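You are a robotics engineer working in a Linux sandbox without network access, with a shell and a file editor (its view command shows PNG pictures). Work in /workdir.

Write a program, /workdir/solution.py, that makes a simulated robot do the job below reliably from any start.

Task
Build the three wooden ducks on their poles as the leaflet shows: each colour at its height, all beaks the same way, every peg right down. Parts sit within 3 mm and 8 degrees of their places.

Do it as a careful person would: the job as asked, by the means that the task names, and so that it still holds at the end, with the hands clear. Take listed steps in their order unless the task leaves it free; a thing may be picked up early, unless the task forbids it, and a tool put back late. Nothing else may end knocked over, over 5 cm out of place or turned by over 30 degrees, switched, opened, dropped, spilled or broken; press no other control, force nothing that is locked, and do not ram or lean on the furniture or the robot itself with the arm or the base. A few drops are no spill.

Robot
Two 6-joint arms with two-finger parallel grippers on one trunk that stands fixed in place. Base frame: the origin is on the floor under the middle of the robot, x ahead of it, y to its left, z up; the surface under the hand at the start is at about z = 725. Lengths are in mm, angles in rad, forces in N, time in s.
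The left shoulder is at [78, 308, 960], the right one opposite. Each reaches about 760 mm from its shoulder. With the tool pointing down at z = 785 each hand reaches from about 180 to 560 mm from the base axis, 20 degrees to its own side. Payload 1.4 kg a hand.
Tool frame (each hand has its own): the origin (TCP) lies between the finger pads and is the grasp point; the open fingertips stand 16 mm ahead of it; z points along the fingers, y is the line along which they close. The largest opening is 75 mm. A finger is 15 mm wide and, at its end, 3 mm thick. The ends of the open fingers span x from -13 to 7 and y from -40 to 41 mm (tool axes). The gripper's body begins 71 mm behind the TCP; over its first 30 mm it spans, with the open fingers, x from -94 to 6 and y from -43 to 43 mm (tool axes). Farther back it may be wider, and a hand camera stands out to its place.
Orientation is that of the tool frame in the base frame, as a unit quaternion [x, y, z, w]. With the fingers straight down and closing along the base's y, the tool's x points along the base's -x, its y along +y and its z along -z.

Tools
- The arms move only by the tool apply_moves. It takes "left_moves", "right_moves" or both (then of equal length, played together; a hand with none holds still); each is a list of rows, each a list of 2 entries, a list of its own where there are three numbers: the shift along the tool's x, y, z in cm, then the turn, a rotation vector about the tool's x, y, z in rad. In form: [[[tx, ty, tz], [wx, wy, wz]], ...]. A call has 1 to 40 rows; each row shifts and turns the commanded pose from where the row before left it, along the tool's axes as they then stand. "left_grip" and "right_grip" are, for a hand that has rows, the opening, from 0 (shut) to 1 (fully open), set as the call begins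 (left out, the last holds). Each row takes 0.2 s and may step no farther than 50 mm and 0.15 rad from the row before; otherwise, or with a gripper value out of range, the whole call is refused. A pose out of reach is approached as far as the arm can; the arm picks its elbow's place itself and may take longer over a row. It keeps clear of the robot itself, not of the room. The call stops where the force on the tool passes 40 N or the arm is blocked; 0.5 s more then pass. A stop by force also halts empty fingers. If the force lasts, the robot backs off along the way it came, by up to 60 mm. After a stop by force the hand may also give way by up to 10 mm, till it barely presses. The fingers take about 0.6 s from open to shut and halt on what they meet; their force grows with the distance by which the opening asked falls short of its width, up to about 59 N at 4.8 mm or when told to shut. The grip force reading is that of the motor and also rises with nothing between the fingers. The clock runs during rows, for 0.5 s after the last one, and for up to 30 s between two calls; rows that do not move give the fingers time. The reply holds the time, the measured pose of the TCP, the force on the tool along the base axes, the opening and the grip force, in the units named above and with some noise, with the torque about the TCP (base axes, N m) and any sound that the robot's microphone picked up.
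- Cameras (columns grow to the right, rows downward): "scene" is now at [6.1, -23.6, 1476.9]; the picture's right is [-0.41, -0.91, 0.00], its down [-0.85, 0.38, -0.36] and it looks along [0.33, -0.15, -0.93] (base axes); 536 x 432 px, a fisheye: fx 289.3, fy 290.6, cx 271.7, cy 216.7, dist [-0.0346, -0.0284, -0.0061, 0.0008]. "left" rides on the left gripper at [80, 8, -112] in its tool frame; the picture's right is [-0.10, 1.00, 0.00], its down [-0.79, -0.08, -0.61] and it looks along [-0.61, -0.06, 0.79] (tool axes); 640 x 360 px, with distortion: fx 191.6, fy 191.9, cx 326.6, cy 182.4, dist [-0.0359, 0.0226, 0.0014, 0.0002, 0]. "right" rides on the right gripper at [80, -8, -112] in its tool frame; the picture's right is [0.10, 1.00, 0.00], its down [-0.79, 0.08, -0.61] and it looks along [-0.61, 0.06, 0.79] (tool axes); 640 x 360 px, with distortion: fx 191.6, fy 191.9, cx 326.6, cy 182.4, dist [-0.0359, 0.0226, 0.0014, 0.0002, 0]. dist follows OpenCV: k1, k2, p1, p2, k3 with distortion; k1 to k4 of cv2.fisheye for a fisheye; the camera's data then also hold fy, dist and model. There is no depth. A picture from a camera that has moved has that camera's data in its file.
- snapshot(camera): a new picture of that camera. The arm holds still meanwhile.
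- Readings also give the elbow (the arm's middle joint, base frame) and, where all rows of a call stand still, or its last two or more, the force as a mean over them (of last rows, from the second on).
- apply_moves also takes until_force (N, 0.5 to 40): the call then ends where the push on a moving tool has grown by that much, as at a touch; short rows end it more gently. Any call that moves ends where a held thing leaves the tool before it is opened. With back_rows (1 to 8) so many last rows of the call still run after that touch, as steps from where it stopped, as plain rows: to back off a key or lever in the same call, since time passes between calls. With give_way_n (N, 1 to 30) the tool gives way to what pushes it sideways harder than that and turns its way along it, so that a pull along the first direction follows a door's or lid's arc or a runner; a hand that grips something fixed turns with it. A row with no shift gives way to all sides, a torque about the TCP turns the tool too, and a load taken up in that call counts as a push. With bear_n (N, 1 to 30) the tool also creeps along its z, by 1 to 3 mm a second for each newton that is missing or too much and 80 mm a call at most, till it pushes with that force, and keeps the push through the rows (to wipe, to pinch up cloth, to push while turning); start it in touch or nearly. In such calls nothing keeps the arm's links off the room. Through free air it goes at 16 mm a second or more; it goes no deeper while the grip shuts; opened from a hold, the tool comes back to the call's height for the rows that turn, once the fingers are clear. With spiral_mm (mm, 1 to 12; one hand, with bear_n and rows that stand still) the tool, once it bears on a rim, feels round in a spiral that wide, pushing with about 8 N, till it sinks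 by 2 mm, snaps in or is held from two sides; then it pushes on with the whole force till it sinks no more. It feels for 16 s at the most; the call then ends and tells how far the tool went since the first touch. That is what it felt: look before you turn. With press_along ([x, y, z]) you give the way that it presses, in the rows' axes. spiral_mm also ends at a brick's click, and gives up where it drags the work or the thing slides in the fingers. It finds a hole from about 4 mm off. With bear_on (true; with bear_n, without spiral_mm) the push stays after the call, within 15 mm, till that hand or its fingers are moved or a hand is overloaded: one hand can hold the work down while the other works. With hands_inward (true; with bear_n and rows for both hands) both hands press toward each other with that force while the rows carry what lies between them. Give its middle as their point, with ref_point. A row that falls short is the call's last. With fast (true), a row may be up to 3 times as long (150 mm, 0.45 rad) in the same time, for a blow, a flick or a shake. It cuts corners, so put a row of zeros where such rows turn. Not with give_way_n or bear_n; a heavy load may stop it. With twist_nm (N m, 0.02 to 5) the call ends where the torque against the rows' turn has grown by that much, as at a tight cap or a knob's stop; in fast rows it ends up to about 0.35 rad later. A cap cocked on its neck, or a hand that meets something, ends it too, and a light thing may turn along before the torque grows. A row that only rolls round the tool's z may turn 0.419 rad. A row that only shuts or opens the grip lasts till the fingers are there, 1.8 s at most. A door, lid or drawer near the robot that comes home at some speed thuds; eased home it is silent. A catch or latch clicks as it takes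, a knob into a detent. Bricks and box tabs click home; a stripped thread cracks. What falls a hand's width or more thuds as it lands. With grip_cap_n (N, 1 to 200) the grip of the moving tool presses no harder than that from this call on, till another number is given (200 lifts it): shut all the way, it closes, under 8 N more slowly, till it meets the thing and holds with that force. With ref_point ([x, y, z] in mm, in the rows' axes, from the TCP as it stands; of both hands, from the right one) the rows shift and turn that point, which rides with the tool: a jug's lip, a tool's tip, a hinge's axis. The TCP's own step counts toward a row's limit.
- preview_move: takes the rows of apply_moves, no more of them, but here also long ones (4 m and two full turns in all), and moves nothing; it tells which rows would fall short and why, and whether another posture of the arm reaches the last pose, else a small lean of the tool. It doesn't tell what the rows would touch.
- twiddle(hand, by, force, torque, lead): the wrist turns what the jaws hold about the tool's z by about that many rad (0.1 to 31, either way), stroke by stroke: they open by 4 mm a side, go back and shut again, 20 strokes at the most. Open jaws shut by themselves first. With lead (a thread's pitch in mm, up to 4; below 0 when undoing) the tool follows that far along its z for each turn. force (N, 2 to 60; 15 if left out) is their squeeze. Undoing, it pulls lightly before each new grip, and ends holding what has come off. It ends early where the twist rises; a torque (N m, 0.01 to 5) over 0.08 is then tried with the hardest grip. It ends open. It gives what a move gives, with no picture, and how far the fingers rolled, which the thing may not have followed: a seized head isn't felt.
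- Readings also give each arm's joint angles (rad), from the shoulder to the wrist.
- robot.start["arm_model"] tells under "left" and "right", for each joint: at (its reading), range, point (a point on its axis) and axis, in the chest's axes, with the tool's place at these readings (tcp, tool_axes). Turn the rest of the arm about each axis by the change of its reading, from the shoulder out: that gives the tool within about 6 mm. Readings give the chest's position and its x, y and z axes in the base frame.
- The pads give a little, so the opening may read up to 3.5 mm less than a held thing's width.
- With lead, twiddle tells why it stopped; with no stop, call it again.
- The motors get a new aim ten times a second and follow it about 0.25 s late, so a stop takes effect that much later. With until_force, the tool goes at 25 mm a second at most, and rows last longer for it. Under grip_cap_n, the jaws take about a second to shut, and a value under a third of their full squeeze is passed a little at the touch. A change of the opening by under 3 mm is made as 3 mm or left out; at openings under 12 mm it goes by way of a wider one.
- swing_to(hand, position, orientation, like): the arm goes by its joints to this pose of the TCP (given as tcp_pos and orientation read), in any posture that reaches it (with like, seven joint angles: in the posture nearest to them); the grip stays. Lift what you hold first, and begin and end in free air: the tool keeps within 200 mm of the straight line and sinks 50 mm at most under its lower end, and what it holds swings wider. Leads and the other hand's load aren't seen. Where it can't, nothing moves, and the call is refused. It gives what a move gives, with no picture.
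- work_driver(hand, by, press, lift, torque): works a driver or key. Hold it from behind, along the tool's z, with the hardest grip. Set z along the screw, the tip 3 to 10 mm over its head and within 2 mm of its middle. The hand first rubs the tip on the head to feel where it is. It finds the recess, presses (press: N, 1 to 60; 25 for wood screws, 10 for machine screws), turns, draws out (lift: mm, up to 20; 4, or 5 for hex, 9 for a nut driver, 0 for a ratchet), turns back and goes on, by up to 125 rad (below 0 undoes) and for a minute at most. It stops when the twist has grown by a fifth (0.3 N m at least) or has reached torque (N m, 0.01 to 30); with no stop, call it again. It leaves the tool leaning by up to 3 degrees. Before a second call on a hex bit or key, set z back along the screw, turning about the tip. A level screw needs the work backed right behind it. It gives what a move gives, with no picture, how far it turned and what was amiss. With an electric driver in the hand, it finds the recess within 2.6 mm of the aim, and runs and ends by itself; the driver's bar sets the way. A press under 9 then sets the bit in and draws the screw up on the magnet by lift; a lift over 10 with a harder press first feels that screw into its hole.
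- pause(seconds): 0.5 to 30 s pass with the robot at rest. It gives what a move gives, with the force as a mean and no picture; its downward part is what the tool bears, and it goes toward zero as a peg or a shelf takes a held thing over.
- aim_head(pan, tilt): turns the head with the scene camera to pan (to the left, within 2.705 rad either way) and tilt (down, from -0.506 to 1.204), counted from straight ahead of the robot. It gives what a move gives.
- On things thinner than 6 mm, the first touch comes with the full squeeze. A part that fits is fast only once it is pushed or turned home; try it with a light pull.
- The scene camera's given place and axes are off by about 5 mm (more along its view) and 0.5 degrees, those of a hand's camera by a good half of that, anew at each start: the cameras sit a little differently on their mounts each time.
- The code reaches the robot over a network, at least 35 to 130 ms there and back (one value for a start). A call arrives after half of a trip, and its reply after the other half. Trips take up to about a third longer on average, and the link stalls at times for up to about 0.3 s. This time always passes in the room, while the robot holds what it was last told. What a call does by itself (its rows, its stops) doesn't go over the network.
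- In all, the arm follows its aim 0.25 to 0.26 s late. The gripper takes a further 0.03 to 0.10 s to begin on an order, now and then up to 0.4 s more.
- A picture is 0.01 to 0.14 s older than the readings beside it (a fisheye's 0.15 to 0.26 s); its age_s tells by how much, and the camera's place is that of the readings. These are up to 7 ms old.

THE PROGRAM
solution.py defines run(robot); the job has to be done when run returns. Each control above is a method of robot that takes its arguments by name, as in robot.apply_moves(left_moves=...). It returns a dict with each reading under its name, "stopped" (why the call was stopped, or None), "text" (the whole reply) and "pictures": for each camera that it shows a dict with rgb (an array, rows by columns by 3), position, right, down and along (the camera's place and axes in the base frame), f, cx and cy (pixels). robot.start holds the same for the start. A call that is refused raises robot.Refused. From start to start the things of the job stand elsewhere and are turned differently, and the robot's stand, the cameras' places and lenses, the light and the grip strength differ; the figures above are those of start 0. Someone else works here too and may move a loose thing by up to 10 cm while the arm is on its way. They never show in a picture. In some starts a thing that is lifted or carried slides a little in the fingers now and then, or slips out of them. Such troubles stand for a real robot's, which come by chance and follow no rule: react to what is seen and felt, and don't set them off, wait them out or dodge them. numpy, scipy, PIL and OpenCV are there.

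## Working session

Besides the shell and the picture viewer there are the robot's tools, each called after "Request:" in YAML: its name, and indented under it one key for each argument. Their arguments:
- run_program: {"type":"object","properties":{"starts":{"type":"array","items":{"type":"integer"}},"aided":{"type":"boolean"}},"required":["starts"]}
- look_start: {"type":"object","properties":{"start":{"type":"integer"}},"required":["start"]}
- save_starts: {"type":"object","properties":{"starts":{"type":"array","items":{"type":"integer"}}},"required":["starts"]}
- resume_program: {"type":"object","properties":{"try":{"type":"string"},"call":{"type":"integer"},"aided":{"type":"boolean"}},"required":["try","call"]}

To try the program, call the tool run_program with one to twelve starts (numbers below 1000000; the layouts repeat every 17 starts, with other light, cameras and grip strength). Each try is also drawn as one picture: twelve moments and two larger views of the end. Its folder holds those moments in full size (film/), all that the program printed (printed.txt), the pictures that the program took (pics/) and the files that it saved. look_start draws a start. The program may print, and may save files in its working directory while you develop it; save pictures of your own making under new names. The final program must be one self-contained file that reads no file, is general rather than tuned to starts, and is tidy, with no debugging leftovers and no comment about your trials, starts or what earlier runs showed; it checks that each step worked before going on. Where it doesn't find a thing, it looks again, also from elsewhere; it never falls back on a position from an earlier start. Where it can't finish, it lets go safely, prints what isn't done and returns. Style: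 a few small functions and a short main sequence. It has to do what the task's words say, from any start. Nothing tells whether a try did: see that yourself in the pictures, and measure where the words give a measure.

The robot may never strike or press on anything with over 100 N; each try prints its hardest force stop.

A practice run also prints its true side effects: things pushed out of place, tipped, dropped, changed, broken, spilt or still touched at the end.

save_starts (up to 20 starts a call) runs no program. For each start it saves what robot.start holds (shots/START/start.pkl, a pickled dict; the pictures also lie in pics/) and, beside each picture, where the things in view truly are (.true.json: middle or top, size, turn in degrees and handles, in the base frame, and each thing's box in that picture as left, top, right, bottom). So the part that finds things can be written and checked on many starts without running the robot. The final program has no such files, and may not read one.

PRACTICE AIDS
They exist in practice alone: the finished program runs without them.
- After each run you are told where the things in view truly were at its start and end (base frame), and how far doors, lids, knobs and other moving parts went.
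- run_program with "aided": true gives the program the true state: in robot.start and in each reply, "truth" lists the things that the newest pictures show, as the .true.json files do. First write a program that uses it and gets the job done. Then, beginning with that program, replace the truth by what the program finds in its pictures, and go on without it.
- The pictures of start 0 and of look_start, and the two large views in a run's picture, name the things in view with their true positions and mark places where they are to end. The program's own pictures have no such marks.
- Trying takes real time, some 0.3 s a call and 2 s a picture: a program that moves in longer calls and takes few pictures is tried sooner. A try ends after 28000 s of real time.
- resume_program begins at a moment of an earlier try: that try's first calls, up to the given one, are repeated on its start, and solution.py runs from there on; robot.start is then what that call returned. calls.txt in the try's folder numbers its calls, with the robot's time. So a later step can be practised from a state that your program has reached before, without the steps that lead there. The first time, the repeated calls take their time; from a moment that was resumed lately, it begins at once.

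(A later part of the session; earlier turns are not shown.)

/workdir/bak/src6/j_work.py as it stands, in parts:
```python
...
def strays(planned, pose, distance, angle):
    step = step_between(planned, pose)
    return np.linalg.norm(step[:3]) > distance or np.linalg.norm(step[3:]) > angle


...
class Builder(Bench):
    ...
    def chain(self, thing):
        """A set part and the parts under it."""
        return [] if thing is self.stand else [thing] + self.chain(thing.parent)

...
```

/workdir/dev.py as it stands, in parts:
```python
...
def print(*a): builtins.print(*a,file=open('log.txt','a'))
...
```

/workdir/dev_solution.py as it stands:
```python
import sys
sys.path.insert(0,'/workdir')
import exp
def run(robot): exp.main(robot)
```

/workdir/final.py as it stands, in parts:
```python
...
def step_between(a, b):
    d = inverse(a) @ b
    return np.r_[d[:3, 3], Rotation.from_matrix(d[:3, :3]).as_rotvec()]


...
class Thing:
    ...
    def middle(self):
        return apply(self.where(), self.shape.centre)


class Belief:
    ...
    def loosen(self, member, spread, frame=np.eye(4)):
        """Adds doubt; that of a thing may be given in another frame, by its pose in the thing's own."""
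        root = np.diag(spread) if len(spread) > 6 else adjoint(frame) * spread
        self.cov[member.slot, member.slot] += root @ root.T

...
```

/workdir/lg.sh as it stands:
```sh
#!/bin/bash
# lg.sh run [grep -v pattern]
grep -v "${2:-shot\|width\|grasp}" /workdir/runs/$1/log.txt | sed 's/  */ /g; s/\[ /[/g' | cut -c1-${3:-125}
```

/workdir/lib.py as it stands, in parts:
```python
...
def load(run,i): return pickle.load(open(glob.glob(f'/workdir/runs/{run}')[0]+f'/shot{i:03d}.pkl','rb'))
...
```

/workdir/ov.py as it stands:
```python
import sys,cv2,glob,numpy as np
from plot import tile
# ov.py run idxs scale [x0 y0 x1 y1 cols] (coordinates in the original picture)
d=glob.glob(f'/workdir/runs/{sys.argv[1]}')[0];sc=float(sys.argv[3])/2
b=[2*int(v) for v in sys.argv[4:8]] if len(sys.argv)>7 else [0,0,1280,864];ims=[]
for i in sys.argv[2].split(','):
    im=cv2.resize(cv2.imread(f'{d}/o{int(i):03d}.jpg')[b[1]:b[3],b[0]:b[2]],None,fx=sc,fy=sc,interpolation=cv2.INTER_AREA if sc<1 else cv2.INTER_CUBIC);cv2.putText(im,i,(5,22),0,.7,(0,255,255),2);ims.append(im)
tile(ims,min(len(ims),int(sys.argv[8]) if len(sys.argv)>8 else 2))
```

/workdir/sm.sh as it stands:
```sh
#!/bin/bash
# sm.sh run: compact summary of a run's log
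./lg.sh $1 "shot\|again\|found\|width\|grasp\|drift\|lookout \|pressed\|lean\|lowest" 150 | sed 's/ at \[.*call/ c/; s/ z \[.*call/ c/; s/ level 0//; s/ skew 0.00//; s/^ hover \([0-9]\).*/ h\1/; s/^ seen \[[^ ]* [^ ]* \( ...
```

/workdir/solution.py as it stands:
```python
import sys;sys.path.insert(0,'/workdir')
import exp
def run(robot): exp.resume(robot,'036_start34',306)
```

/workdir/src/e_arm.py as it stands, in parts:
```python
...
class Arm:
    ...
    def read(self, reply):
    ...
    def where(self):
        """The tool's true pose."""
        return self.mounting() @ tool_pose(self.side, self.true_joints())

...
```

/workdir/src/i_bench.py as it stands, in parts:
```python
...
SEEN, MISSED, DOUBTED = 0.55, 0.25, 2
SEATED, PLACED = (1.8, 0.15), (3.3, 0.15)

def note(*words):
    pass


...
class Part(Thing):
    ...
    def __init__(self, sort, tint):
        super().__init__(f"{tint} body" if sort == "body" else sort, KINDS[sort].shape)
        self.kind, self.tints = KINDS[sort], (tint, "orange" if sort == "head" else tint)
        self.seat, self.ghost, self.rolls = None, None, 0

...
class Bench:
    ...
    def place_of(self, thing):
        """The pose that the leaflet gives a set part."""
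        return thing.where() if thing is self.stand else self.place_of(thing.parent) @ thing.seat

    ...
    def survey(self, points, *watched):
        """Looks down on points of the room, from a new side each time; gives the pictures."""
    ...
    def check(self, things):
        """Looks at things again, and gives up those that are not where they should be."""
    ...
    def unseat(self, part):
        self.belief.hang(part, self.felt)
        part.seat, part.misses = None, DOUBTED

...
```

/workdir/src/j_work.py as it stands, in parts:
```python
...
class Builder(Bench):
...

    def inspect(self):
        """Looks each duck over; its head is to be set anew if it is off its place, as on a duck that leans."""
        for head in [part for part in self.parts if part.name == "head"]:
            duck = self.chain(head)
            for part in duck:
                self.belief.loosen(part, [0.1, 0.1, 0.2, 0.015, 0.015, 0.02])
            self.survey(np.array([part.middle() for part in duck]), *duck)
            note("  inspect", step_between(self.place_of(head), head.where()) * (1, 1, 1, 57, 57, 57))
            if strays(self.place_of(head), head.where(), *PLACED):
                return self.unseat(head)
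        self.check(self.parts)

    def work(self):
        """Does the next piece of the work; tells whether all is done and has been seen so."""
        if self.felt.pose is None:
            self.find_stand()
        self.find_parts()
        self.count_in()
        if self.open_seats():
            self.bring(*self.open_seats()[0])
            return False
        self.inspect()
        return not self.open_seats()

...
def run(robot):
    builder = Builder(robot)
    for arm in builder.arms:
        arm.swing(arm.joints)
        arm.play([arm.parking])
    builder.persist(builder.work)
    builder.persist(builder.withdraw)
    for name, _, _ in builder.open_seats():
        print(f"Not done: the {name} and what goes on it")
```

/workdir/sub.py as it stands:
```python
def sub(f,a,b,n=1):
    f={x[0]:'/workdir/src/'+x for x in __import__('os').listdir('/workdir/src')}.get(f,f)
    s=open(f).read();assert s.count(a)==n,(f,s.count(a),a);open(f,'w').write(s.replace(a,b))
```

```bash
cd /workdir; ./lg.sh 040_start34 "shot\|again\|width\|drift\|DEV" 150 | head -50
```

```text
 inspect [4.94 -0.24 1.06 -0.26 1.31 -0.89]
PICK head left cost 2.2 level 0 skew 0.00 at [9.1 9.61 11.55] z [0.87 -0.03 -0.49] call 12
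 grasp miss [-0.71 -0.37 -0.62] [-0.15 -0.04 0.19]
TO 0 cost 1.6 [518.56 -89.77 959.04] z [0.87 -0.01 -0.49] call 23
 lookout [5.89 -221.98 55.87] own [-150.3 17.25 0.5 ]
 hover 4 [-0.44 -0.94 1.06] [-0.75 -0.77 0. ] [-0.01 -0.88 -0.01]
 lean [-4.08 0.74 -8.86]
 pressed [2.17 -0.62 -9.13]
 seat [1.03 -0.31 -8.61] [-0.05 2.42 -0.64]
 after 0.88 [0.03 -0.03 0.44 0.02 0.08 -0.74]
 inspect [4.76 -0.66 0.01 1.36 0.77 0.22]
PICK head right cost 1.8 level 0 skew 0.00 at [9.1 9.61 11.55] z [0.85 -0.02 -0.52] call 57
 grasp miss [0.72 0.5 -0.44] [-0.15 -0.01 0.11]
TO 0 cost 1.6 [518.86 -90.13 958.44] z [0.86 -0.01 -0.5 ] call 67
 lookout [-16.17 263.53 29.82] own [-154.32 1.89 9.38]
 hover 2 [0.75 1. 2.98] [-0.56 0.48 0. ] [0.02 -0.38 0.12]
 lean [-6.2 -2.06 -9.82]
 pressed [-0.71 0.05 -10.19]
 seat [-2.46 0.61 -9.47] [-0.96 -2.34 -0.09]
 after 0.68 [0.85 -0.02 1.17 -5.18 4.86 0.73]
 inspect [4.21 0.11 0.56 1.27 2.58 0.23]
PICK head left cost 2.3 level 0 skew 0.00 at [9.1 7.01 14.75] z [0.86 -0.04 -0.51] call 99
 grasp miss [-0.38 -0.14 -0.33] [-0.11 -0.18 -0.2 ]
TO 0 cost 1.5 [518.34 -90.49 958.16] z [0.85 -0.03 -0.53] call 110
 lookout [-2.62 -232.52 51.09] own [-147.48 20.01 11.66]
 hover 4 [0.55 -1.22 2.39] [-0.17 -0.82 0. ] [0.32 -0.65 -0.53]
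 lean [-0.48 -0.55 0.36]
 stir [3.24 -0.07 0.86]
 stir [-0.23 3.33 1.44]
 stir [-0.34 3.91 1.21]
 seat [-0.14 1.66 2.16] [0. -3.12 -0.15]
 hover 3 [0.93 -1.3 4.43] [-0.39 -0.55 0. ] [-0.75 -0.33 -0.45]
 lean [-4.26 2.36 -10.72]
 pressed [1.19 -0.5 -10.28]
 seat [0.25 0.18 -9.76] [-0.8 1.32 -0.69]
 after 0.90 [0.06 -0.05 0.74 -0. 0.08 -1.32]
 inspect [4.64 -0.39 0. 0.1 0.83 -1.13]
PICK head right cost 2.3 level 0 skew 0.00 at [9.1 5.55 15.61] z [0.51 -0.04 -0.86] call 163
 grasp miss [1.67 -1.19 0.45] [0.09 0.41 0.1 ]
 grasp miss [-2.13 0.59 -0.81] [-0.04 -0.1 0.29]
TO 0 cost 1.7 [517.8 -91.54 958.53] z [0.51 -0.02 -0.86] call 175
 lookout [29.07 305.2 39.75] own [-136.18 5.13 88.09]
 hover 2 [2.03 0.13 4.4 ] [-0.27 -0.56 0. ] [-0.19 -0.83 -0.03]
 lean [-0.9 0.52 0.24]
 stir [2.55 3.41 1.44]
 stir [3.95 2.33 1.45]
 stir [4.24 1.23 1.46]
 seat [1.38 1.97 1.54] [-1.59 -3.3 -1.88]
 hover 1 [1.92 0.3 4.3 ] [-0.33 -0.38 0. ] [-0.03 -0.32 0.26]
 lean [-4.1 -0.42 -4.36]
```

```bash
cd /workdir; python3 - <<'E'
from lib import *
for run in sorted(glob.glob('runs/03[56]_*')):
    run=run[5:];last={};out=[]
    for i in range(1,min(len(glob.glob(f'runs/{run}/shot*.pkl')),330),1 if run=='036_start34' else 4):
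        T=load(run,i)['truth'] or []
        for t in T:
            if 'pole' in t['name'] and abs(t['foot_top_z'][0]-752)<2.5:
                k=(t['tilt']%180,t['foot_top_z'][0])
                if k!=last.get(t['name'],(0,752)): out.append('%d:%s t%d z%d'%(i,t['name'][0],*k))
                last[t['name']]=k
    print(run,' '.join(out)[:700])
E
grep -n "PICK\|after" runs/036_start34/log.txt | cut -c1-60 | head -40 >/dev/null; awk '/^PICK/{p=$2" "$3} /shot/{if(p){printf "%s@%s; ", p,$2;p=""}}' runs/036_start34/log.txt
```

```text
035_start1 
035_start12 117:s t2 z752 121:s t0 z752 133:m t1 z752 137:m t0 z752 181:m t1 z752 185:m t0 z752 225:s t3 z752 229:s t0 z752
035_start2 81:s t1 z752 85:s t0 z752 121:l t1 z752 125:l t0 z752 137:s t1 z752 141:s t0 z752
035_start3 45:m t1 z752 49:m t0 z752 129:m t1 z752 133:m t0 z752 261:s t1 z752 265:s t0 z752
035_start4 41:m t1 z752 45:m t0 z752 57:l t1 z753 61:l t0 z752 133:l t1 z752 137:l t0 z752
035_start5 29:s t1 z752 33:s t0 z752 45:m t1 z752 49:m t0 z752 73:s t1 z752 77:s t0 z752 113:m t3 z752 117:m t0 z752 141:s t1 z752 145:s t0 z752 173:m t1 z752 177:m t0 z752 189:l t1 z752 193:l t0 z752
035_start8 29:s t1 z752 33:s t0 z752 45:m t1 z752 49:m t0 z752 101:m t2 z752 105:m t6 z752 109:m t5 z752 117:m t0 z752 165:l t1 z752 169:l t0 z752
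036_start1 73:l t1 z753 77:l t0 z752 137:m t1 z752 141:m t0 z752 161:l t1 z752 165:l t0 z752 177:s t2 z752 181:s t0 z752
036_start12 25:s t0 z753 29:s t0 z752 81:s t1 z752 85:s t0 z752 125:s t1 z752 129:s t0 z752
036_start34 26:s t1 z752 28:s t0 z752 42:m t1 z753 44:m t0 z752 60:l t1 z752 62:l t0 z752 83:s t3 z752 85:s t0 z752 92:s t1 z752 93:s t0 z752 125:m t1 z752 127:m t0 z752 150:l t1 z752 152:l t0 z752 166:s t2 z752 168:s t0 z752 183:m t1 z752 185:m t0 z752 200:l t1 z752 202:l t0 z752 225:s t1 z752 227:s t0 z752 253:m t1 z752 257:m t0 z752 288:l t1 z752
036_start41 45:s t1 z753 49:s t0 z752 109:s t3 z752 113:s t0 z752 249:s t1 z752 253:s t0 z752
036_start43 73:s t2 z752 77:s t0 z752 97:m t2 z752 101:m t0 z752 125:s t1 z752 129:s t0 z752 153:l t1 z752 157:l t0 z752 169:s t2 z752 173:s t0 z752 193:l t2 z752 193:m t1 z752 197:l t0 z752 197:m t0 z752 217:l t1 z752 221:l t0 z752
036_start44 149:s t1 z752 153:s t0 z752
036_start45 25:s t1 z754 29:s t0 z752 53:l t1 z753 57:l t0 z752 81:s t2 z752 85:s t0 z752 197:m t1 z752 201:m t0 z752 225:s t2 z752 229:s t0 z752
036_start48 81:s t1 z752 85:s t0 z752 141:l t2 z752 145:l t0 z752 165:s t2 z752 169:s t0 z752
036_start49 97:m t1 z752 101:m t0 z752 117:l t4 z752 121:l t0 z752 133:s t2 z752 137:s t0 z752 161:l t1 z752 165:l t0 z752 177:s t1 z752 181:s t0 z752 225:l t1 z752 229:l t0 z752
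short pole@16; middle pole@30; long pole@50; red body@73; red body@89; blue body@105; blue body@115; yellow body@129; yellow body@138; neck right@154; neck right@170; neck right@187; head left@204; head left@213; head right@229; head right@238; head left@259; head right@268; head right@275; 
```

```bash
cd /workdir; python3 - <<'E'
from lib import *
last=None
for run,rg in(('036_start34',range(280,306)),('040_start34',range(306,470))):
  for i in rg:
    try: T=load(run,i)['truth'] or []
    except Exception: break
    g=lambda n:[(t['centre'],t['yaw'],t['tilt'],t['foot_top_z'][0]) for t in T if n in t['name']]
    k=(g('long'),g('yellow'),g('stand'))
    if all(k) and k!=last: print(i,*[str(x[0]).replace('.0','') for x in k]);last=k
E
```

```text
280 ([511, -116, 829], -91, 0, 752) ([510, -121, 910], -91, 0, 894) ([511, -116, 749], -91, 0, 734)
284 ([511, -116, 829], -91, 0, 752) ([510, -122, 910], -91, 0, 894) ([511, -116, 749], -91, 0, 734)
288 ([511, -114, 829], -91, 1, 752) ([511, -118, 911], -91, 1, 893) ([511, -116, 749], -91, 0, 734)
315 ([511, -115, 829], -91, 1, 752) ([511, -119, 911], -91, 3, 892) ([511, -116, 749], -91, 0, 734)
316 ([510, -114, 829], -91, 1, 752) ([510, -118, 911], -91, 1, 893) ([511, -116, 749], -91, 0, 734)
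320 ([511, -114, 829], -91, 1, 752) ([511, -118, 911], -91, 1, 893) ([511, -116, 749], -91, 0, 734)
324 ([511, -114, 829], -91, 1, 752) ([511, -119, 911], -91, 1, 893) ([511, -116, 749], -91, 0, 734)
335 ([511, -115, 829], -91, 0, 752) ([511, -120, 911], -91, 3, 892) ([511, -116, 749], -91, 0, 734)
336 ([511, -114, 829], -91, 1, 752) ([511, -119, 911], -91, 1, 893) ([511, -116, 749], -91, 0, 734)
344 ([511, -115, 829], -91, 0, 752) ([511, -120, 911], -91, 3, 892) ([511, -116, 749], -91, 0, 734)
356 ([511, -114, 829], -91, 1, 752) ([511, -119, 911], -91, 1, 893) ([511, -116, 749], -91, 0, 734)
368 ([510, -114, 829], -91, 1, 752) ([510, -118, 911], -91, 4, 892) ([511, -116, 749], -91, 0, 734)
370 ([511, -114, 829], -91, 1, 752) ([510, -119, 911], -91, 1, 893) ([511, -116, 749], -91, 0, 734)
372 ([511, -114, 829], -91, 1, 752) ([511, -119, 911], -91, 1, 893) ([511, -116, 749], -91, 0, 734)
374 ([511, -115, 829], -91, 1, 752) ([511, -120, 911], -91, 1, 893) ([511, -116, 749], -91, 0, 734)
376 ([511, -114, 829], -91, 1, 752) ([511, -119, 911], -91, 1, 893) ([511, -116, 749], -91, 0, 734)
386 ([511, -115, 829], -91, 1, 752) ([511, -119, 911], -91, 2, 893) ([511, -116, 749], -91, 0, 734)
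387 ([510, -114, 829], -91, 1, 752) ([510, -119, 911], -91, 1, 893) ([511, -116, 749], -91, 0, 734)
391 ([511, -114, 829], -91, 1, 752) ([511, -119, 911], -91, 1, 893) ([511, -116, 749], -91, 0, 734)
395 ([511, -115, 829], -91, 1, 752) ([513, -120, 911], -91, 4, 891) ([511, -116, 749], -91, 0, 734)
397 ([511, -114, 829], -91, 1, 752) ([511, -119, 911], -91, 1, 893) ([511, -116, 749], -91, 0, 734)
401 ([511, -114, 829], -91, 2, 752) ([513, -117, 911], -91, 2, 893) ([511, -116, 749], -91, 0, 734)
403 ([511, -114, 829], -91, 1, 752) ([511, -119, 911], -91, 1, 893) ([511, -116, 749], -91, 0, 734)
423 ([510, -114, 829], -92, 1, 752) ([510, -119, 911], -92, 1, 893) ([511, -116, 749], -91, 0, 734)
425 ([511, -114, 829], -92, 1, 752) ([511, -119, 911], -92, 1, 893) ([511, -116, 749], -91, 0, 734)
435 ([511, -114, 829], -92, 1, 752) ([510, -119, 911], -92, 2, 893) ([511, -116, 749], -91, 0, 734)
436 ([511, -114, 829], -92, 1, 752) ([511, -119, 911], -92, 1, 893) ([511, -116, 749], -91, 0, 734)
444 ([512, -114, 829], -92, 2, 752) ([514, -118, 911], -92, 2, 893) ([511, -116, 749], -91, 0, 734)
446 ([511, -114, 829], -92, 1, 752) ([511, -119, 911], -92, 1, 893) ([511, -116, 749], -91, 0, 734)
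464 ([511, -115, 829], -92, 0, 752) ([511, -120, 911], -91, 2, 893) ([511, -116, 749], -91, 0, 734)
466 ([511, -114, 829], -91, 1, 752) ([511, -119, 911], -91, 1, 893) ([511, -116, 749], -91, 0, 734)
```

```bash
cd /workdir; python3 - <<'E'
from sub import sub
s=open('src/j_work.py').read();i,j=s.index('    def inspect(self'),s.index('    def work(self')
open('src/j_work.py','w').write(s[:i]+'''    def crooked(self):
        """The set heads that are off their places, as on a duck that leans."""
        return [p for p in self.parts if p.name == "head" and p.seat is not None and strays(self.place_of(p), p.where(), *PLACED)]

    def inspect(self):
        """Looks each duck over; a head that is off its place is to be set once more."""
        for head in [part for part in self.parts if part.name == "head"]:
            duck = self.chain(head)
            for part in duck:
                self.belief.loosen(part, [0.1, 0.1, 0.2, 0.015, 0.015, 0.02])
            self.survey(np.array([part.middle() for part in duck]), *duck)
            note("  inspect", step_between(self.place_of(head), head.where()) * (1, 1, 1, 57, 57, 57))
            if head in self.crooked() and not head.redone:
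                head.redone = True
                return self.unseat(head)
        self.check(self.parts)

'''+s[j:])
sub('i','self.seat, self.ghost, self.rolls = None, None, 0','self.seat, self.ghost, self.rolls, self.redone = None, None, 0, False')
sub('i','(3.3, 0.15)','(3.2, 0.135)')
sub('j','''        print(f"Not done: the {name} and what goes on it")''','''        print(f"Not done: the {name} and what goes on it")
    for head in builder.crooked():
        print(f"Not done: the duck with the {head.parent.parent.name} stands crooked")''')
E
python3 build.py solution.py; wc -l solution.py; python3 -m pyflakes solution.py 2>&1 | head; cat build.py
```

```text
1856 lines
1856 solution.py
python3.13: No module named pyflakes
# builds the self-contained program from src/, without the notes
import glob,ast,re,sys
s=''.join(open(f).read() for f in sorted(glob.glob('/workdir/src/*.py')));lines=s.split('\n');drop=set()
for n in ast.walk(ast.parse(s)):
    if isinstance(n,ast.Expr) and isinstance(n.value,ast.Call) and getattr(n.value.func,'id','')=='note': drop|=set(range(n.lineno-1,n.end_lineno))
    if isinstance(n,ast.FunctionDef) and n.name in('note','twist'): drop|=set(range(n.lineno-1,n.end_lineno+(2 if n.name=='note' else 1)))
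s='\n'.join(l for k,l in enumerate(lines) if k not in drop)
s=re.sub(r'\n+# -----',r'\n\n\n# -----',s)
compile(s,'solution','exec');assert 'note(' not in s and 'robot.calls' not in s
open(sys.argv[1] if len(sys.argv)>1 else '/workdir/final.py','w').write(s);print(s.count('\n'),'lines')
```

Request:
run_program:
  starts: [52,61]

```text
start 52: the program ran to its end; ended at 1705 s after 702 calls; force stops 0; side effects: none; picture: runs/041_start52/film.png
truly, at the start (base frame, mm): short pole middle [500.0, -245.0, 783.0], turned -90.0 degrees; red duck body middle [463.0, 44.0, 750.0], turned -131.0 degrees; duck neck middle [474.0, -93.0, 762.0], turned -97.0 degrees; duck head middle [616.0, 323.0, 743.0], turned -15.0 degrees; long pole middle [500.0, -305.0, 813.0], turned -90.0 degrees; yellow duck body middle [558.0, 440.0, 750.0], turned -177.0 degrees; duck neck middle [467.0, -330.0, 762.0], turned -125.0 degrees; duck head middle [445.0, 453.0, 734.0], turned -104.0 degrees; middle pole middle [500.0, -185.0, 798.0], turned -90.0 degrees; blue duck body middle [489.0, 355.0, 750.0], turned 115.0 degrees; duck neck middle [652.0, -248.0, 762.0], turned -47.0 degrees; duck head middle [440.0, 145.0, 738.0], turned -27.0 degrees; walnut stand middle [610.0, 35.0, 749.0], turned -90.0 degrees; duck kit board middle [600.0, 35.0, 736.0], turned -90.0 degrees
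truly, at the end (base frame, mm): short pole middle [607.0, 131.0, 799.0], turned -89.0 degrees; red duck body middle [607.0, 125.0, 850.0], turned -89.0 degrees; duck neck middle [606.0, 151.0, 876.0], turned 1.0 degrees; duck head middle [608.0, 63.0, 963.0], turned -89.0 degrees; long pole middle [608.0, 34.0, 829.0], turned -88.0 degrees; yellow duck body middle [608.0, 28.0, 910.0], turned -88.0 degrees; duck neck middle [608.0, 54.0, 936.0], turned -89.0 degrees; duck head middle [610.0, -33.0, 933.0], turned -88.0 degrees; middle pole middle [610.0, -63.0, 814.0], turned -89.0 degrees; blue duck body middle [610.0, -69.0, 880.0], turned -89.0 degrees; duck neck middle [610.0, -43.0, 906.0], turned -88.0 degrees; duck head middle [606.0, 160.0, 903.0], turned -89.0 degrees
truly, parts that move: ginger sweet carton back flap turns from 0 (shut) to 108 (open) degrees: 106 at the start, 106 to 106 on the way, 106 at the end; ginger sweet carton left flap turns from 0 (shut) to 108 (open) degrees: 100 at the start, 100 to 100 on the way, 100 at the end
Trying again: the red body is not where it was
Trying again: the yellow body has slid in the fingers
Trying again: the head has slid in the fingers
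Trying again: the head has slid in the fingers

start 61: the program ran to its end; ended at 2172 s after 884 calls; force stops 0; side effects: none; picture: runs/041_start61/film.png
truly, at the start (base frame, mm): short pole middle [500.0, -345.0, 783.0], turned -90.0 degrees; red duck body middle [482.0, -16.0, 750.0], turned 84.0 degrees; duck neck middle [476.0, -145.0, 762.0], turned 152.0 degrees; duck head middle [449.0, 240.0, 741.0], turned 166.0 degrees; long pole middle [500.0, -405.0, 813.0], turned -90.0 degrees; yellow duck body middle [532.0, 317.0, 750.0], turned 93.0 degrees; duck neck middle [468.0, -376.0, 762.0], turned -168.0 degrees; duck head middle [432.0, 111.0, 737.0], turned 12.0 degrees; middle pole middle [500.0, -285.0, 798.0], turned -90.0 degrees; blue duck body middle [550.0, 146.0, 750.0], turned 129.0 degrees; duck neck middle [588.0, -445.0, 762.0], turned 25.0 degrees; duck head middle [625.0, 109.0, 743.0], turned 10.0 degrees; duck kit board middle [600.0, -65.0, 736.0], turned -90.0 degrees; walnut stand middle [610.0, -65.0, 749.0], turned -90.0 degrees
truly, at the end (base frame, mm): short pole middle [610.0, 32.0, 799.0], turned -90.0 degrees; red duck body middle [610.0, 25.0, 850.0], turned -89.0 degrees; duck neck middle [609.0, 52.0, 876.0], turned -179.0 degrees; duck head middle [609.0, 61.0, 903.0], turned -89.0 degrees; long pole middle [609.0, -65.0, 829.0], turned -90.0 degrees; yellow duck body middle [609.0, -72.0, 910.0], turned -89.0 degrees; duck neck middle [609.0, -143.0, 906.0], turned -179.0 degrees; duck head middle [609.0, -133.0, 933.0], turned -89.0 degrees; middle pole middle [609.0, -162.0, 814.0], turned -90.0 degrees; blue duck body middle [609.0, -169.0, 880.0], turned -90.0 degrees; duck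 neck middle [609.0, -46.0, 936.0], turned 0.0 degrees; duck head middle [609.0, -36.0, 963.0], turned -90.0 degrees
truly, parts that move: ginger sweet carton back flap turns from 0 (shut) to 108 (open) degrees: 106 at the start, 106 to 106 on the way, 106 at the end; ginger sweet carton left flap turns from 0 (shut) to 108 (open) degrees: 100 at the start, 100 to 100 on the way, 100 at the end
```

```bash
cd /workdir; cp solution.py bak/solution_v1.py; cp -r src bak/src7; cp dev_solution.py solution.py
```

```text
(no output)
```

Request:
run_program:
  starts: [65,68,70,71,72,73,74,75,76,78]
  aided: true

```text
start 65: the simulator could not run this start; take another

start 68: the simulator could not run this start; take another

start 70: the simulator could not run this start; take another

start 71: the simulator could not run this start; take another

start 72: the simulator could not run this start; take another

start 73: the simulator could not run this start; take another

start 74: the program ran to its end; ended at 1724 s after 614 calls; force stops 0; side effects: none; picture: runs/042_start74/film.png
truly, at the start (base frame, mm): short pole middle [400.0, -195.0, 783.0], turned -90.0 degrees; red duck body middle [387.0, 464.0, 750.0], turned 104.0 degrees; duck neck middle [397.0, -24.0, 762.0], turned 81.0 degrees; duck head middle [504.0, 416.0, 743.0], turned -97.0 degrees; long pole middle [400.0, -255.0, 813.0], turned -90.0 degrees; yellow duck body middle [519.0, 313.0, 750.0], turned 29.0 degrees; duck neck middle [327.0, -177.0, 732.0], turned -84.0 degrees; duck head middle [391.0, 267.0, 743.0], turned 23.0 degrees; middle pole middle [400.0, -135.0, 798.0], turned -90.0 degrees; blue duck body middle [338.0, 186.0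, 746.0], turned -119.0 degrees; duck neck middle [479.0, -323.0, 762.0], turned 81.0 degrees; duck head middle [441.0, 508.0, 739.0], turned -76.0 degrees; walnut stand middle [510.0, 85.0, 749.0], turned -90.0 degrees; duck kit board middle [500.0, 85.0, 736.0], turned -90.0 degrees
truly, at the end (base frame, mm): short pole middle [509.0, 182.0, 799.0], turned -180.0 degrees; red duck body middle [509.0, 176.0, 850.0], turned -90.0 degrees; duck neck middle [509.0, 202.0, 876.0], turned 90.0 degrees; duck head middle [508.0, 211.0, 903.0], turned -90.0 degrees; long pole middle [509.0, 85.0, 829.0], turned 2.0 degrees; yellow duck body middle [509.0, 79.0, 910.0], turned -88.0 degrees; duck neck middle [508.0, 105.0, 936.0], turned -87.0 degrees; duck head middle [510.0, 17.0, 933.0], turned -92.0 degrees; middle pole middle [509.0, -12.0, 814.0], turned -91.0 degrees; blue duck body middle [509.0, -18.0, 880.0], turned -91.0 degrees; duck neck middle [510.0, 8.0, 906.0], turned 88.0 degrees; duck head middle [508.0, 114.0, 963.0], turned -87.0 degrees
truly, parts that move: ginger sweet carton back flap turns from 0 (shut) to 108 (open) degrees: 106 at the start, 106 to 106 on the way, 106 at the end; ginger sweet carton left flap turns from 0 (shut) to 108 (open) degrees: 100 at the start, 100 to 100 on the way, 100 at the end
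Trying again: the short pole does not go in
Trying again: the red body is not where it was

start 75: the simulator could not run this start; take another

start 76: the program ran to its end; ended at 1683 s after 589 calls; force stops 0; side effects: none; picture: runs/042_start76/film.png
truly, at the start (base frame, mm): short pole middle [400.0, -295.0, 783.0], turned -90.0 degrees; red duck body middle [489.0, 284.0, 750.0], turned 175.0 degrees; duck neck middle [359.0, -34.0, 762.0], turned -19.0 degrees; duck head middle [342.0, 242.0, 734.0], turned -100.0 degrees; long pole middle [400.0, -355.0, 813.0], turned -90.0 degrees; yellow duck body middle [384.0, 67.0, 750.0], turned 0.0 degrees; duck neck middle [534.0, -357.0, 762.0], turned -134.0 degrees; duck head middle [359.0, 333.0, 743.0], turned -118.0 degrees; middle pole middle [400.0, -235.0, 798.0], turned -90.0 degrees; blue duck body middle [494.0, 222.0, 750.0], turned -15.0 degrees; duck neck middle [369.0, -432.0, 753.0], turned 27.0 degrees; duck head middle [388.0, 173.0, 743.0], turned 27.0 degrees; duck kit board middle [500.0, -15.0, 736.0], turned -90.0 degrees; walnut stand middle [510.0, -15.0, 749.0], turned -90.0 degrees
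truly, at the end (base frame, mm): short pole middle [510.0, 81.0, 799.0], turned -91.0 degrees; red duck body middle [510.0, 75.0, 850.0], turned -91.0 degrees; duck neck middle [510.0, 101.0, 876.0], turned 89.0 degrees; duck head middle [510.0, 18.0, 963.0], turned -93.0 degrees; long pole middle [509.0, -14.0, 829.0], turned -91.0 degrees; yellow duck body middle [509.0, -19.0, 911.0], turned -91.0 degrees; duck neck middle [508.0, -93.0, 906.0], turned -91.0 degrees; duck head middle [508.0, -84.0, 933.0], turned -91.0 degrees; middle pole middle [508.0, -113.0, 814.0], turned -91.0 degrees; blue duck body middle [508.0, -119.0, 880.0], turned -91.0 degrees; duck neck middle [509.0, 8.0, 936.0], turned -3.0 degrees; duck head middle [511.0, 110.0, 903.0], turned -91.0 degrees
truly, parts that move: ginger sweet carton back flap turns from 0 (shut) to 108 (open) degrees: 106 at the start, 106 to 106 on the way, 106 at the end; ginger sweet carton left flap turns from 0 (shut) to 108 (open) degrees: 100 at the start, 100 to 100 on the way, 100 at the end
Trying again: the red body has slid in the fingers, or its seat has moved
Trying again: the left arm did not get there: stopped in row 7 (left hand): the held thing left the tool; the commanded pose is now the measured one
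Not done: the duck with the yellow body stands crooked

start 78: the simulator could not run this start; take another
```

```bash
cd /workdir; ls runs | tail -12; for d in runs/042_*; do echo $d $(ls $d | wc -l) $(tail -1 $d/log.txt | cut -c1-100); done; df -h /workdir /tmp | cat; du -sh runs; free -m
```

```text
041_start52
041_start61
042_start65
042_start68
042_start70
042_start71
042_start72
042_start73
042_start74
042_start75
042_start76
042_start78
runs/042_start65 44 found head 0.75 [593.33 450.22 734.95] 1.00
runs/042_start68 44 shot 13 r [ 0.3 0.4 -1.6] felt 0.98 stand 0.84 t 0.3
runs/042_start70 44 shot 13 r [ 1.1 -1.5 -0.1] felt 0.98 stand 0.95 t 0.3
runs/042_start71 44 shot 13 r [-0.9 0.2 -0.1] felt 0.95 stand 0.97 t 0.2
runs/042_start72 44 shot 13 r [-0.4 0.1 0.3] felt 0.99 stand 0.96 t 0.2
runs/042_start73 44 shot 13 r [ 1. -2. 0.] felt 1.00 stand 0.94 t 0.2
runs/042_start74 684 END calls 614 shots 253 real 2546 time 1724.4 cpu 326 MB 428
runs/042_start75 44 shot 13 r [-0.1 -0.6 0.5] felt 0.94 stand 0.87 t 0.2
runs/042_start76 691 END calls 589 shots 253 real 2486 time 1683.3 cpu 360 MB 420
runs/042_start78 44 shot 13 r [0.4 0.3 0.9] felt 0.87 stand 0.92 t 0.3
Filesystem      Size  Used Avail Use% Mounted on
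/dev/vda        252G   15G   67G  18% /
/dev/vda        252G   15G   67G  18% /
13G	runs
               total        used        free      shared  buff/cache   available
Mem:            3984         385        2874          13         980        3599
Swap:              0           0           0
```

```bash
cd /workdir; ./sm.sh 042_start76 230; ./sm.sh 042_start74 230
```

```text
 roll middle pole -6 0.83 -> 0.99 roll neck -39 1.27 -> 1.66
P short pole right cost 0.6 c 39 TO 3 0.0 h0 s S-10.18 OK0.75
P middle pole right cost 0.1 c 75 TO 3 0.1 h3 s s s S-11.21 OK0.78
P long pole right cost 0.2 c 116 TO 3 0.0 h2 s s S-11.85 OK0.83
P red body left cost 2.1 c 149 TO 0 1.8
  MISHAP the red body has slid in the fingers, or its seat has moved call 164 TO 0 2.3 h0 S-11.14 OK0.87
P blue body left cost 2.3 c 186 TO 0 1.3 h5 S-10.68 OK0.82
P yellow body left cost 0.9 c 228 TO 0 0.7 h1 S-10.12 OK0.73
P neck left cost 0.3 c 258 TO 0 0.5 h1 S-9.33 OK0.88
P neck right cost 1.0 c 291 TO 3 0.9DEV right [-6.18 0.26 -24.27 41.81 -10.55 -14.21] h1 S-8.23 OK0.79
P neck right cost 0.3 c 322 TO 3 0.2 h4 S-8.19 OK0.78
P head left cost 0.8 c 356STOP apply_moves stopped in row 7 (left hand): the held thing left the tool the commanded pose is now the measured oneTEXT 367 stopped in row 7 (left hand): the held thing left the tool the commanded pose
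  MISHAP the left arm did not get there: stopped in row 7 (left hand): the held thing left the tool the commanded pose is now the measured one call 367 LOST head
P head left cost 1.0 c 377 TO 0 1.0 h4 s s s S0.67 h1 s s S-8.94 OK0.75
P head left cost 2.2 c 427 TO 0 1.7 h0 S-7.69 OK0.78
P head left cost 2.2 skew 0.26 c 457 TO 63 2.5
P head right cost 1.2 c 480 TO 0 0.0 h1 S-9.03 OK0.79 inspect [-0.21 0.04 1.03 -0.03 -0.02 -1.71] inspect [4.49 -0.67 0.76 0.72 1.84 0.87]
P head left cost 2.1 c 530 TO 0 1.5 h4 S-9.48 OK0.83 inspect [-0.38 0.05 0.75 -0.1 0.08 -0.69] inspect [3.98 -0.79 0.71 0.63 1.53 -3.24] inspect [-0.53 -0.6 -1.1 0.34 -1.12 -1.22]

 roll neck -24 1.37 -> 1.86
P short pole left cost 0.4 c 34 TO 3 0.0 h1 s s s S-1.09 h0 s s s S-0.92 h1 s s s S-1.3 h4 s s s S-0.7 h3 s s s S-1.4 h4 s s s S0.4
  MISHAP the short pole does not go in call 134 TO 3 0.8 h0 S-9.88 OK0.85
P middle pole left cost 0.1 c 162 TO 3 0.1 h4 s S-10.96 OK0.78
P long pole left cost 0.2 c 200 TO 0 0.0 h3 s s s S-3.43 S-11.95 OK0.84
P red body left cost 0.8 c 238
  MISHAP the red body is not where it was call 241 LOST red bodyDEV left [-7.84 -30.62 45.84 -26.33 -14.27 -12.2 ]DEV left [4.69 -31.42 48.34 -27.88 9.19 8.37]
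P red body left cost 0.9 c 252 TO 0 0.8 h2 s S-11.5 OK0.82
P blue body right cost 1.2 c 284 TO 0 0.7 h1 S-9.39 OK0.83
P yellow body left cost 0.9 c 315 TO 0 0.7DEV left [1.95 -44.42 72.35 -33.63 -9.22 0.59] h7 s s s S1.11 h7 S-10.8 OK0.78
P neck left cost 0.2 c 365 TO 3 0.2 h1 S-9.04 OK0.61
P neck right cost 0.9 c 396 TO 3 0.7 h1 S-8.77 OK0.78
P neck right cost 2.0 c 427 TO 4 0.3 h6 S-9.26 OK0.76
P head left cost 1.1 c 465 TO 0 0.0 h3 S-8.65 OK0.79
P head left cost 1.7 c 498 TO 0 1.1DEV left [7.35 -41.31 61.87 -32.03 8.41 3.99] h7 S-9.03 OK0.78
P head left cost 2.4 level 1 c 533 TO 78 2.6DEV left [0.43 -33.91 53.74 -36.29 1.11 -13.86]
P head left cost 0.8 c 556 TO 0 0.0DEV right [-0.07 -30.38 40.74 -22.15 9.03 11.96] h1 S-9.43 OK0.93DEV left [-5.07 -45.3 69.8 -35.12 7.63 -15.4 ] inspect [-0.12 0.35 0.22 2.3 0.02 3.22]DEV left [0.82 -54.22 92.02 -42.52 9.26 9.43
```

```bash
cd /workdir; python3 - <<'E'
from lib import *
last=None
for run,rg in(('042_start76',range(40,253)),):
  for i in rg:
    try: T=load(run,i)['truth'] or []
    except Exception: break
    g=lambda n:[(t['centre'],t['yaw'],t['tilt'],t['foot_top_z'][0]) for t in T if n in t['name']]
    k=(g('long'),g('yellow'),g('stand'))
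    if all(k) and k!=last and k[1][0][0][2]>850: print(i,*[str(x[0]).replace('.0','') for x in k]);last=k
E
n=$(grep -n "PICK head right cost 1.2" runs/042_start76/log.txt | cut -d: -f1); sed -n "$n,$((n+30))p" runs/042_start76/log.txt | grep -v again | sed 's/  */ /g; s/\[ /[/g' | cut -c1-160
```

```text
100 ([509, -16, 829], -90, 0, 752) ([510, -18, 950], -90, 1, 933) ([509, -16, 749], -90, 0, 734)
102 ([509, -16, 829], -90, 0, 752) ([511, -25, 934], -90, 1, 917) ([509, -16, 749], -90, 0, 734)
104 ([509, -16, 829], -90, 0, 752) ([510, -23, 924], -90, 1, 907) ([509, -16, 749], -90, 0, 734)
106 ([511, -18, 829], -90, 2, 752) ([513, -26, 911], -90, 1, 894) ([509, -16, 749], -90, 0, 734)
108 ([509, -16, 829], -90, 0, 752) ([509, -22, 910], -90, 0, 894) ([509, -16, 749], -90, 0, 734)
149 ([509, -15, 829], -90, 1, 752) ([510, -21, 911], -91, 1, 894) ([509, -16, 749], -90, 0, 734)
151 ([509, -16, 829], -90, 0, 752) ([509, -22, 910], -91, 0, 894) ([509, -16, 749], -90, 0, 734)
192 ([509, -16, 829], -90, 0, 752) ([509, -21, 911], -89, 0, 894) ([509, -16, 749], -90, 0, 734)
194 ([508, -14, 829], -90, 1, 752) ([508, -18, 911], -89, 1, 893) ([509, -16, 749], -90, 0, 734)
199 ([508, -14, 829], -91, 1, 752) ([508, -18, 911], -89, 1, 893) ([509, -16, 749], -90, 0, 734)
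203 ([508, -14, 829], -91, 1, 752) ([508, -19, 911], -89, 1, 893) ([509, -16, 749], -90, 0, 734)
208 ([509, -14, 829], -91, 1, 752) ([508, -19, 911], -89, 1, 893) ([509, -16, 749], -90, 0, 734)
213 ([509, -14, 829], -91, 1, 752) ([509, -19, 911], -90, 1, 893) ([509, -16, 749], -90, 0, 734)
217 ([510, -14, 829], -91, 2, 752) ([512, -18, 911], -91, 4, 892) ([509, -16, 749], -90, 0, 734)
219 ([509, -14, 829], -91, 1, 752) ([509, -19, 911], -91, 1, 893) ([509, -16, 749], -90, 0, 734)
230 ([509, -14, 829], -91, 1, 752) ([509, -19, 911], -91, 2, 893) ([509, -16, 749], -90, 0, 734)
231 ([509, -14, 829], -91, 1, 752) ([509, -19, 911], -91, 1, 893) ([509, -16, 749], -90, 0, 734)
241 ([509, -15, 829], -91, 1, 752) ([509, -19, 911], -91, 4, 892) ([509, -16, 749], -90, 0, 734)
243 ([509, -14, 829], -91, 1, 752) ([509, -19, 911], -91, 1, 893) ([509, -16, 749], -90, 0, 734)
PICK head right cost 1.2 level 0 skew 0.00 at [9.1 6.2 15.91] z [0.31 0.71 -0.63] call 480
 shot 205 r [2.1 -0.1 2.7] felt 0.98 stand 0.91 head 0.87 t 0.5
 shot 206 r [0.6 -0.4 -0.1] felt 0.88 head 0.79 t 0.2
 shot 207 r [0.3 0.3 0.4] felt 0.78 head 0.77 t 0.1
 grasp miss [-1.33 -0.61 0.76] [0.04 -0.13 0.11]
 width 42.0 42.2
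 shot 208 r [0.4 -0. 0. ] felt 0.82 head 0.81 t 0.1
TO 0 cost 0.0 [516.46 9.74 959.01] z [0.81 0.02 -0.59] call 492
 lookout [-68.14 253.95 28.93] own [-142.63 0.9 27.16]
 shot 209 lr [0.1 2. -1. ] [-2.7 0.5 0.7] felt 0.93 long pol 0.94 yellow b 0.85 head 0.82 neck 0.84 t 2.9
 drift [-3. -1.19 -7.55]
 shot 211 lr [-0.3 0.1 0. ] [1.6 -1.8 0.5] felt 0.87 long pol 0.90 yellow b 0.84 head 0.81 neck 0.75 t 0.7
 shot 213 lr [-0.1 0.1 0. ] [-0.3 -0.3 0.3] felt 0.94 long pol 0.92 yellow b 0.88 head 0.80 neck 0.76 t 3.2
 shot 215 lr [-0. -0. -0.] [0.3 0.2 0.4] felt 0.92 long pol 0.92 yellow b 0.88 head 0.82 neck 0.83 t 0.8
 hover 1 [1.07 1.16 3.01] [-0.12 0.69 0. ] [-0.51 -0.41 0.59]
 lean [-3.13 -0.17 -7.35]
 pressed [1.66 1.02 -10.11]
 shot 217 lr [-0.1 -0. 0. ] [-1.1 1.1 -0.1] felt 0.81 long pol 0.97 yellow b 0.76 head 0.75 neck 0.85 t 1.0
 seat [-1.67 0.6 -9.03] [-1.24 -2.46 0.64]
 shot 219 lr [-0. -0.1 -0. ] [1. -0.8 0. ] felt 0.83 head 0.79 t 0.8
 after 0.79 [0.2 0.08 0.86 -0.02 0.04 1.38]
 shot 221 r [-1. 1.6 0.4] felt 0.98 stand 0.96 middle p 0.67 blue bod 0.93 head 0.74 neck 0.96 t 1.0
 shot 222 r [-0.1 -0.2 -0.3] felt 0.99 stand 0.90 middle p 0.80 blue bod 0.83 head 0.87 neck 0.98 t 0.5
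```

```bash
cd /workdir; n=$(grep -n "PICK head left cost 2.2 level 0 skew 0.00" runs/042_start76/log.txt | head -1| cut -d: -f1); sed -n "$n,$((n+26))p" runs/042_start76/log.txt | grep -v again | sed 's/  */ /g; s/\[ /[/g' | cut -c1-160; python3 ov.py 042_start76 190,191,192,193 1.0; grep -n "inspect" -B3 runs/042_start76/log.txt | grep "shot\|insp" | cut -c1-60
```

```text
PICK head left cost 2.2 level 0 skew 0.00 at [9.1 6.2 15.91] z [0.67 -0.36 -0.65] call 427
 shot 182 l [-0.5 -0.9 0.4] felt 0.95 stand 0.80 head 0.70 t 0.6
 shot 183 l [0.5 1.5 0.1] felt 0.91 stand 0.72 head 0.73 t 0.4
 shot 184 l [0.2 0.5 -0.1] felt 0.85 stand 0.83 head 0.63 t 1.0
 grasp miss [0.01 -0.81 0. ] [0.18 0.31 -0. ]
 width 42.2 42.2
 shot 185 l [0.2 -0.5 0.1] felt 0.83 stand 0.54 head 0.78 t 1.5
TO 0 cost 1.7 [515.92 -88.8 928.79] z [0.84 0.03 -0.54] call 438
 lookout [-30.62 -233.5 31.1 ] own [-145.74 14.94 23.06]
 shot 186 rl [-0.1 -4.1 -0.3] [-2.8 -2.8 -2.5] felt 1.00 stand 0.90 middle p 0.96 blue bod 0.71 head 0.75 neck 0.86 t 2.7
 drift [-2.88 1.61 -8.41]
 shot 188 rl [0. 0.1 -0.1] [-0.1 -0.3 0.2] felt 0.97 stand 0.89 middle p 0.98 blue bod 0.77 head 0.77 neck 0.78 t 2.0
 shot 190 rl [0. 0.1 -0.1] [0. -0.2 -0.4] felt 0.87 stand 0.87 middle p 0.98 blue bod 0.78 head 0.77 neck 0.79 t 1.0
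 hover 0 [0.01 -0.47 1.13] [-0.38 -0.26 0. ] [-0.53 0.36 0.26]
 lean [-3.12 0.63 -4.77]
 pressed [2.87 -2.38 -9.23]
 shot 192 rl [-0. -0. -0.] [-0.7 -1.1 -0.8] felt 0.70 stand 0.84 middle p 0.99 blue bod 0.82 head 0.67 neck 0.76 t 1.9
 seat [0.34 -0.31 -7.69] [-2.13 4.14 0.26]
 shot 194 rl [1.5 1.3 -1.9] [0.6 0.8 0. ] felt 0.99 stand 0.87 head 0.78 t 1.9
 after 0.78 [-0.05 -0.02 0.77 0. 0.08 -1.47]
402-    shot 221 r [-1.   1.6  0.4] felt 0.98 stand 0.96 mid
403-    shot 222 r [-0.1 -0.2 -0.3] felt 0.99 stand 0.90 mid
404:  inspect [-0.21  0.04  1.03 -0.03 -0.02 -1.71]
409-    shot 224 r [ 1.7 -1.1  0.5] felt 1.00 stand 0.93 lon
410:  inspect [ 4.49 -0.67  0.76  0.72  1.84  0.87]
443-    shot 245 r [0.3 1.  1.3] felt 0.99 stand 0.69 middle
445-    shot 246 r [-0.7  2.1  0.4] felt 0.99 stand 0.97 mid
446:  inspect [-0.38  0.05  0.75 -0.1   0.08 -0.69]
448-    shot 247 l [0.3 2.2 0.1] felt 0.85 stand 0.92 long p
449-    shot 248 r [ 0.1 -1.4  0.9] felt 0.99 stand 0.88 lon
450:  inspect [ 3.98 -0.79  0.71  0.63  1.53 -3.24]
452-    shot 249 l [ 0.5 -0.   0. ] felt 0.98 stand 0.82 sho
454-    shot 250 l [-0.2 -0.5 -2.2] felt 1.00 stand 0.98 sho
455:  inspect [-0.53 -0.6  -1.1   0.34 -1.12 -1.22]
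```

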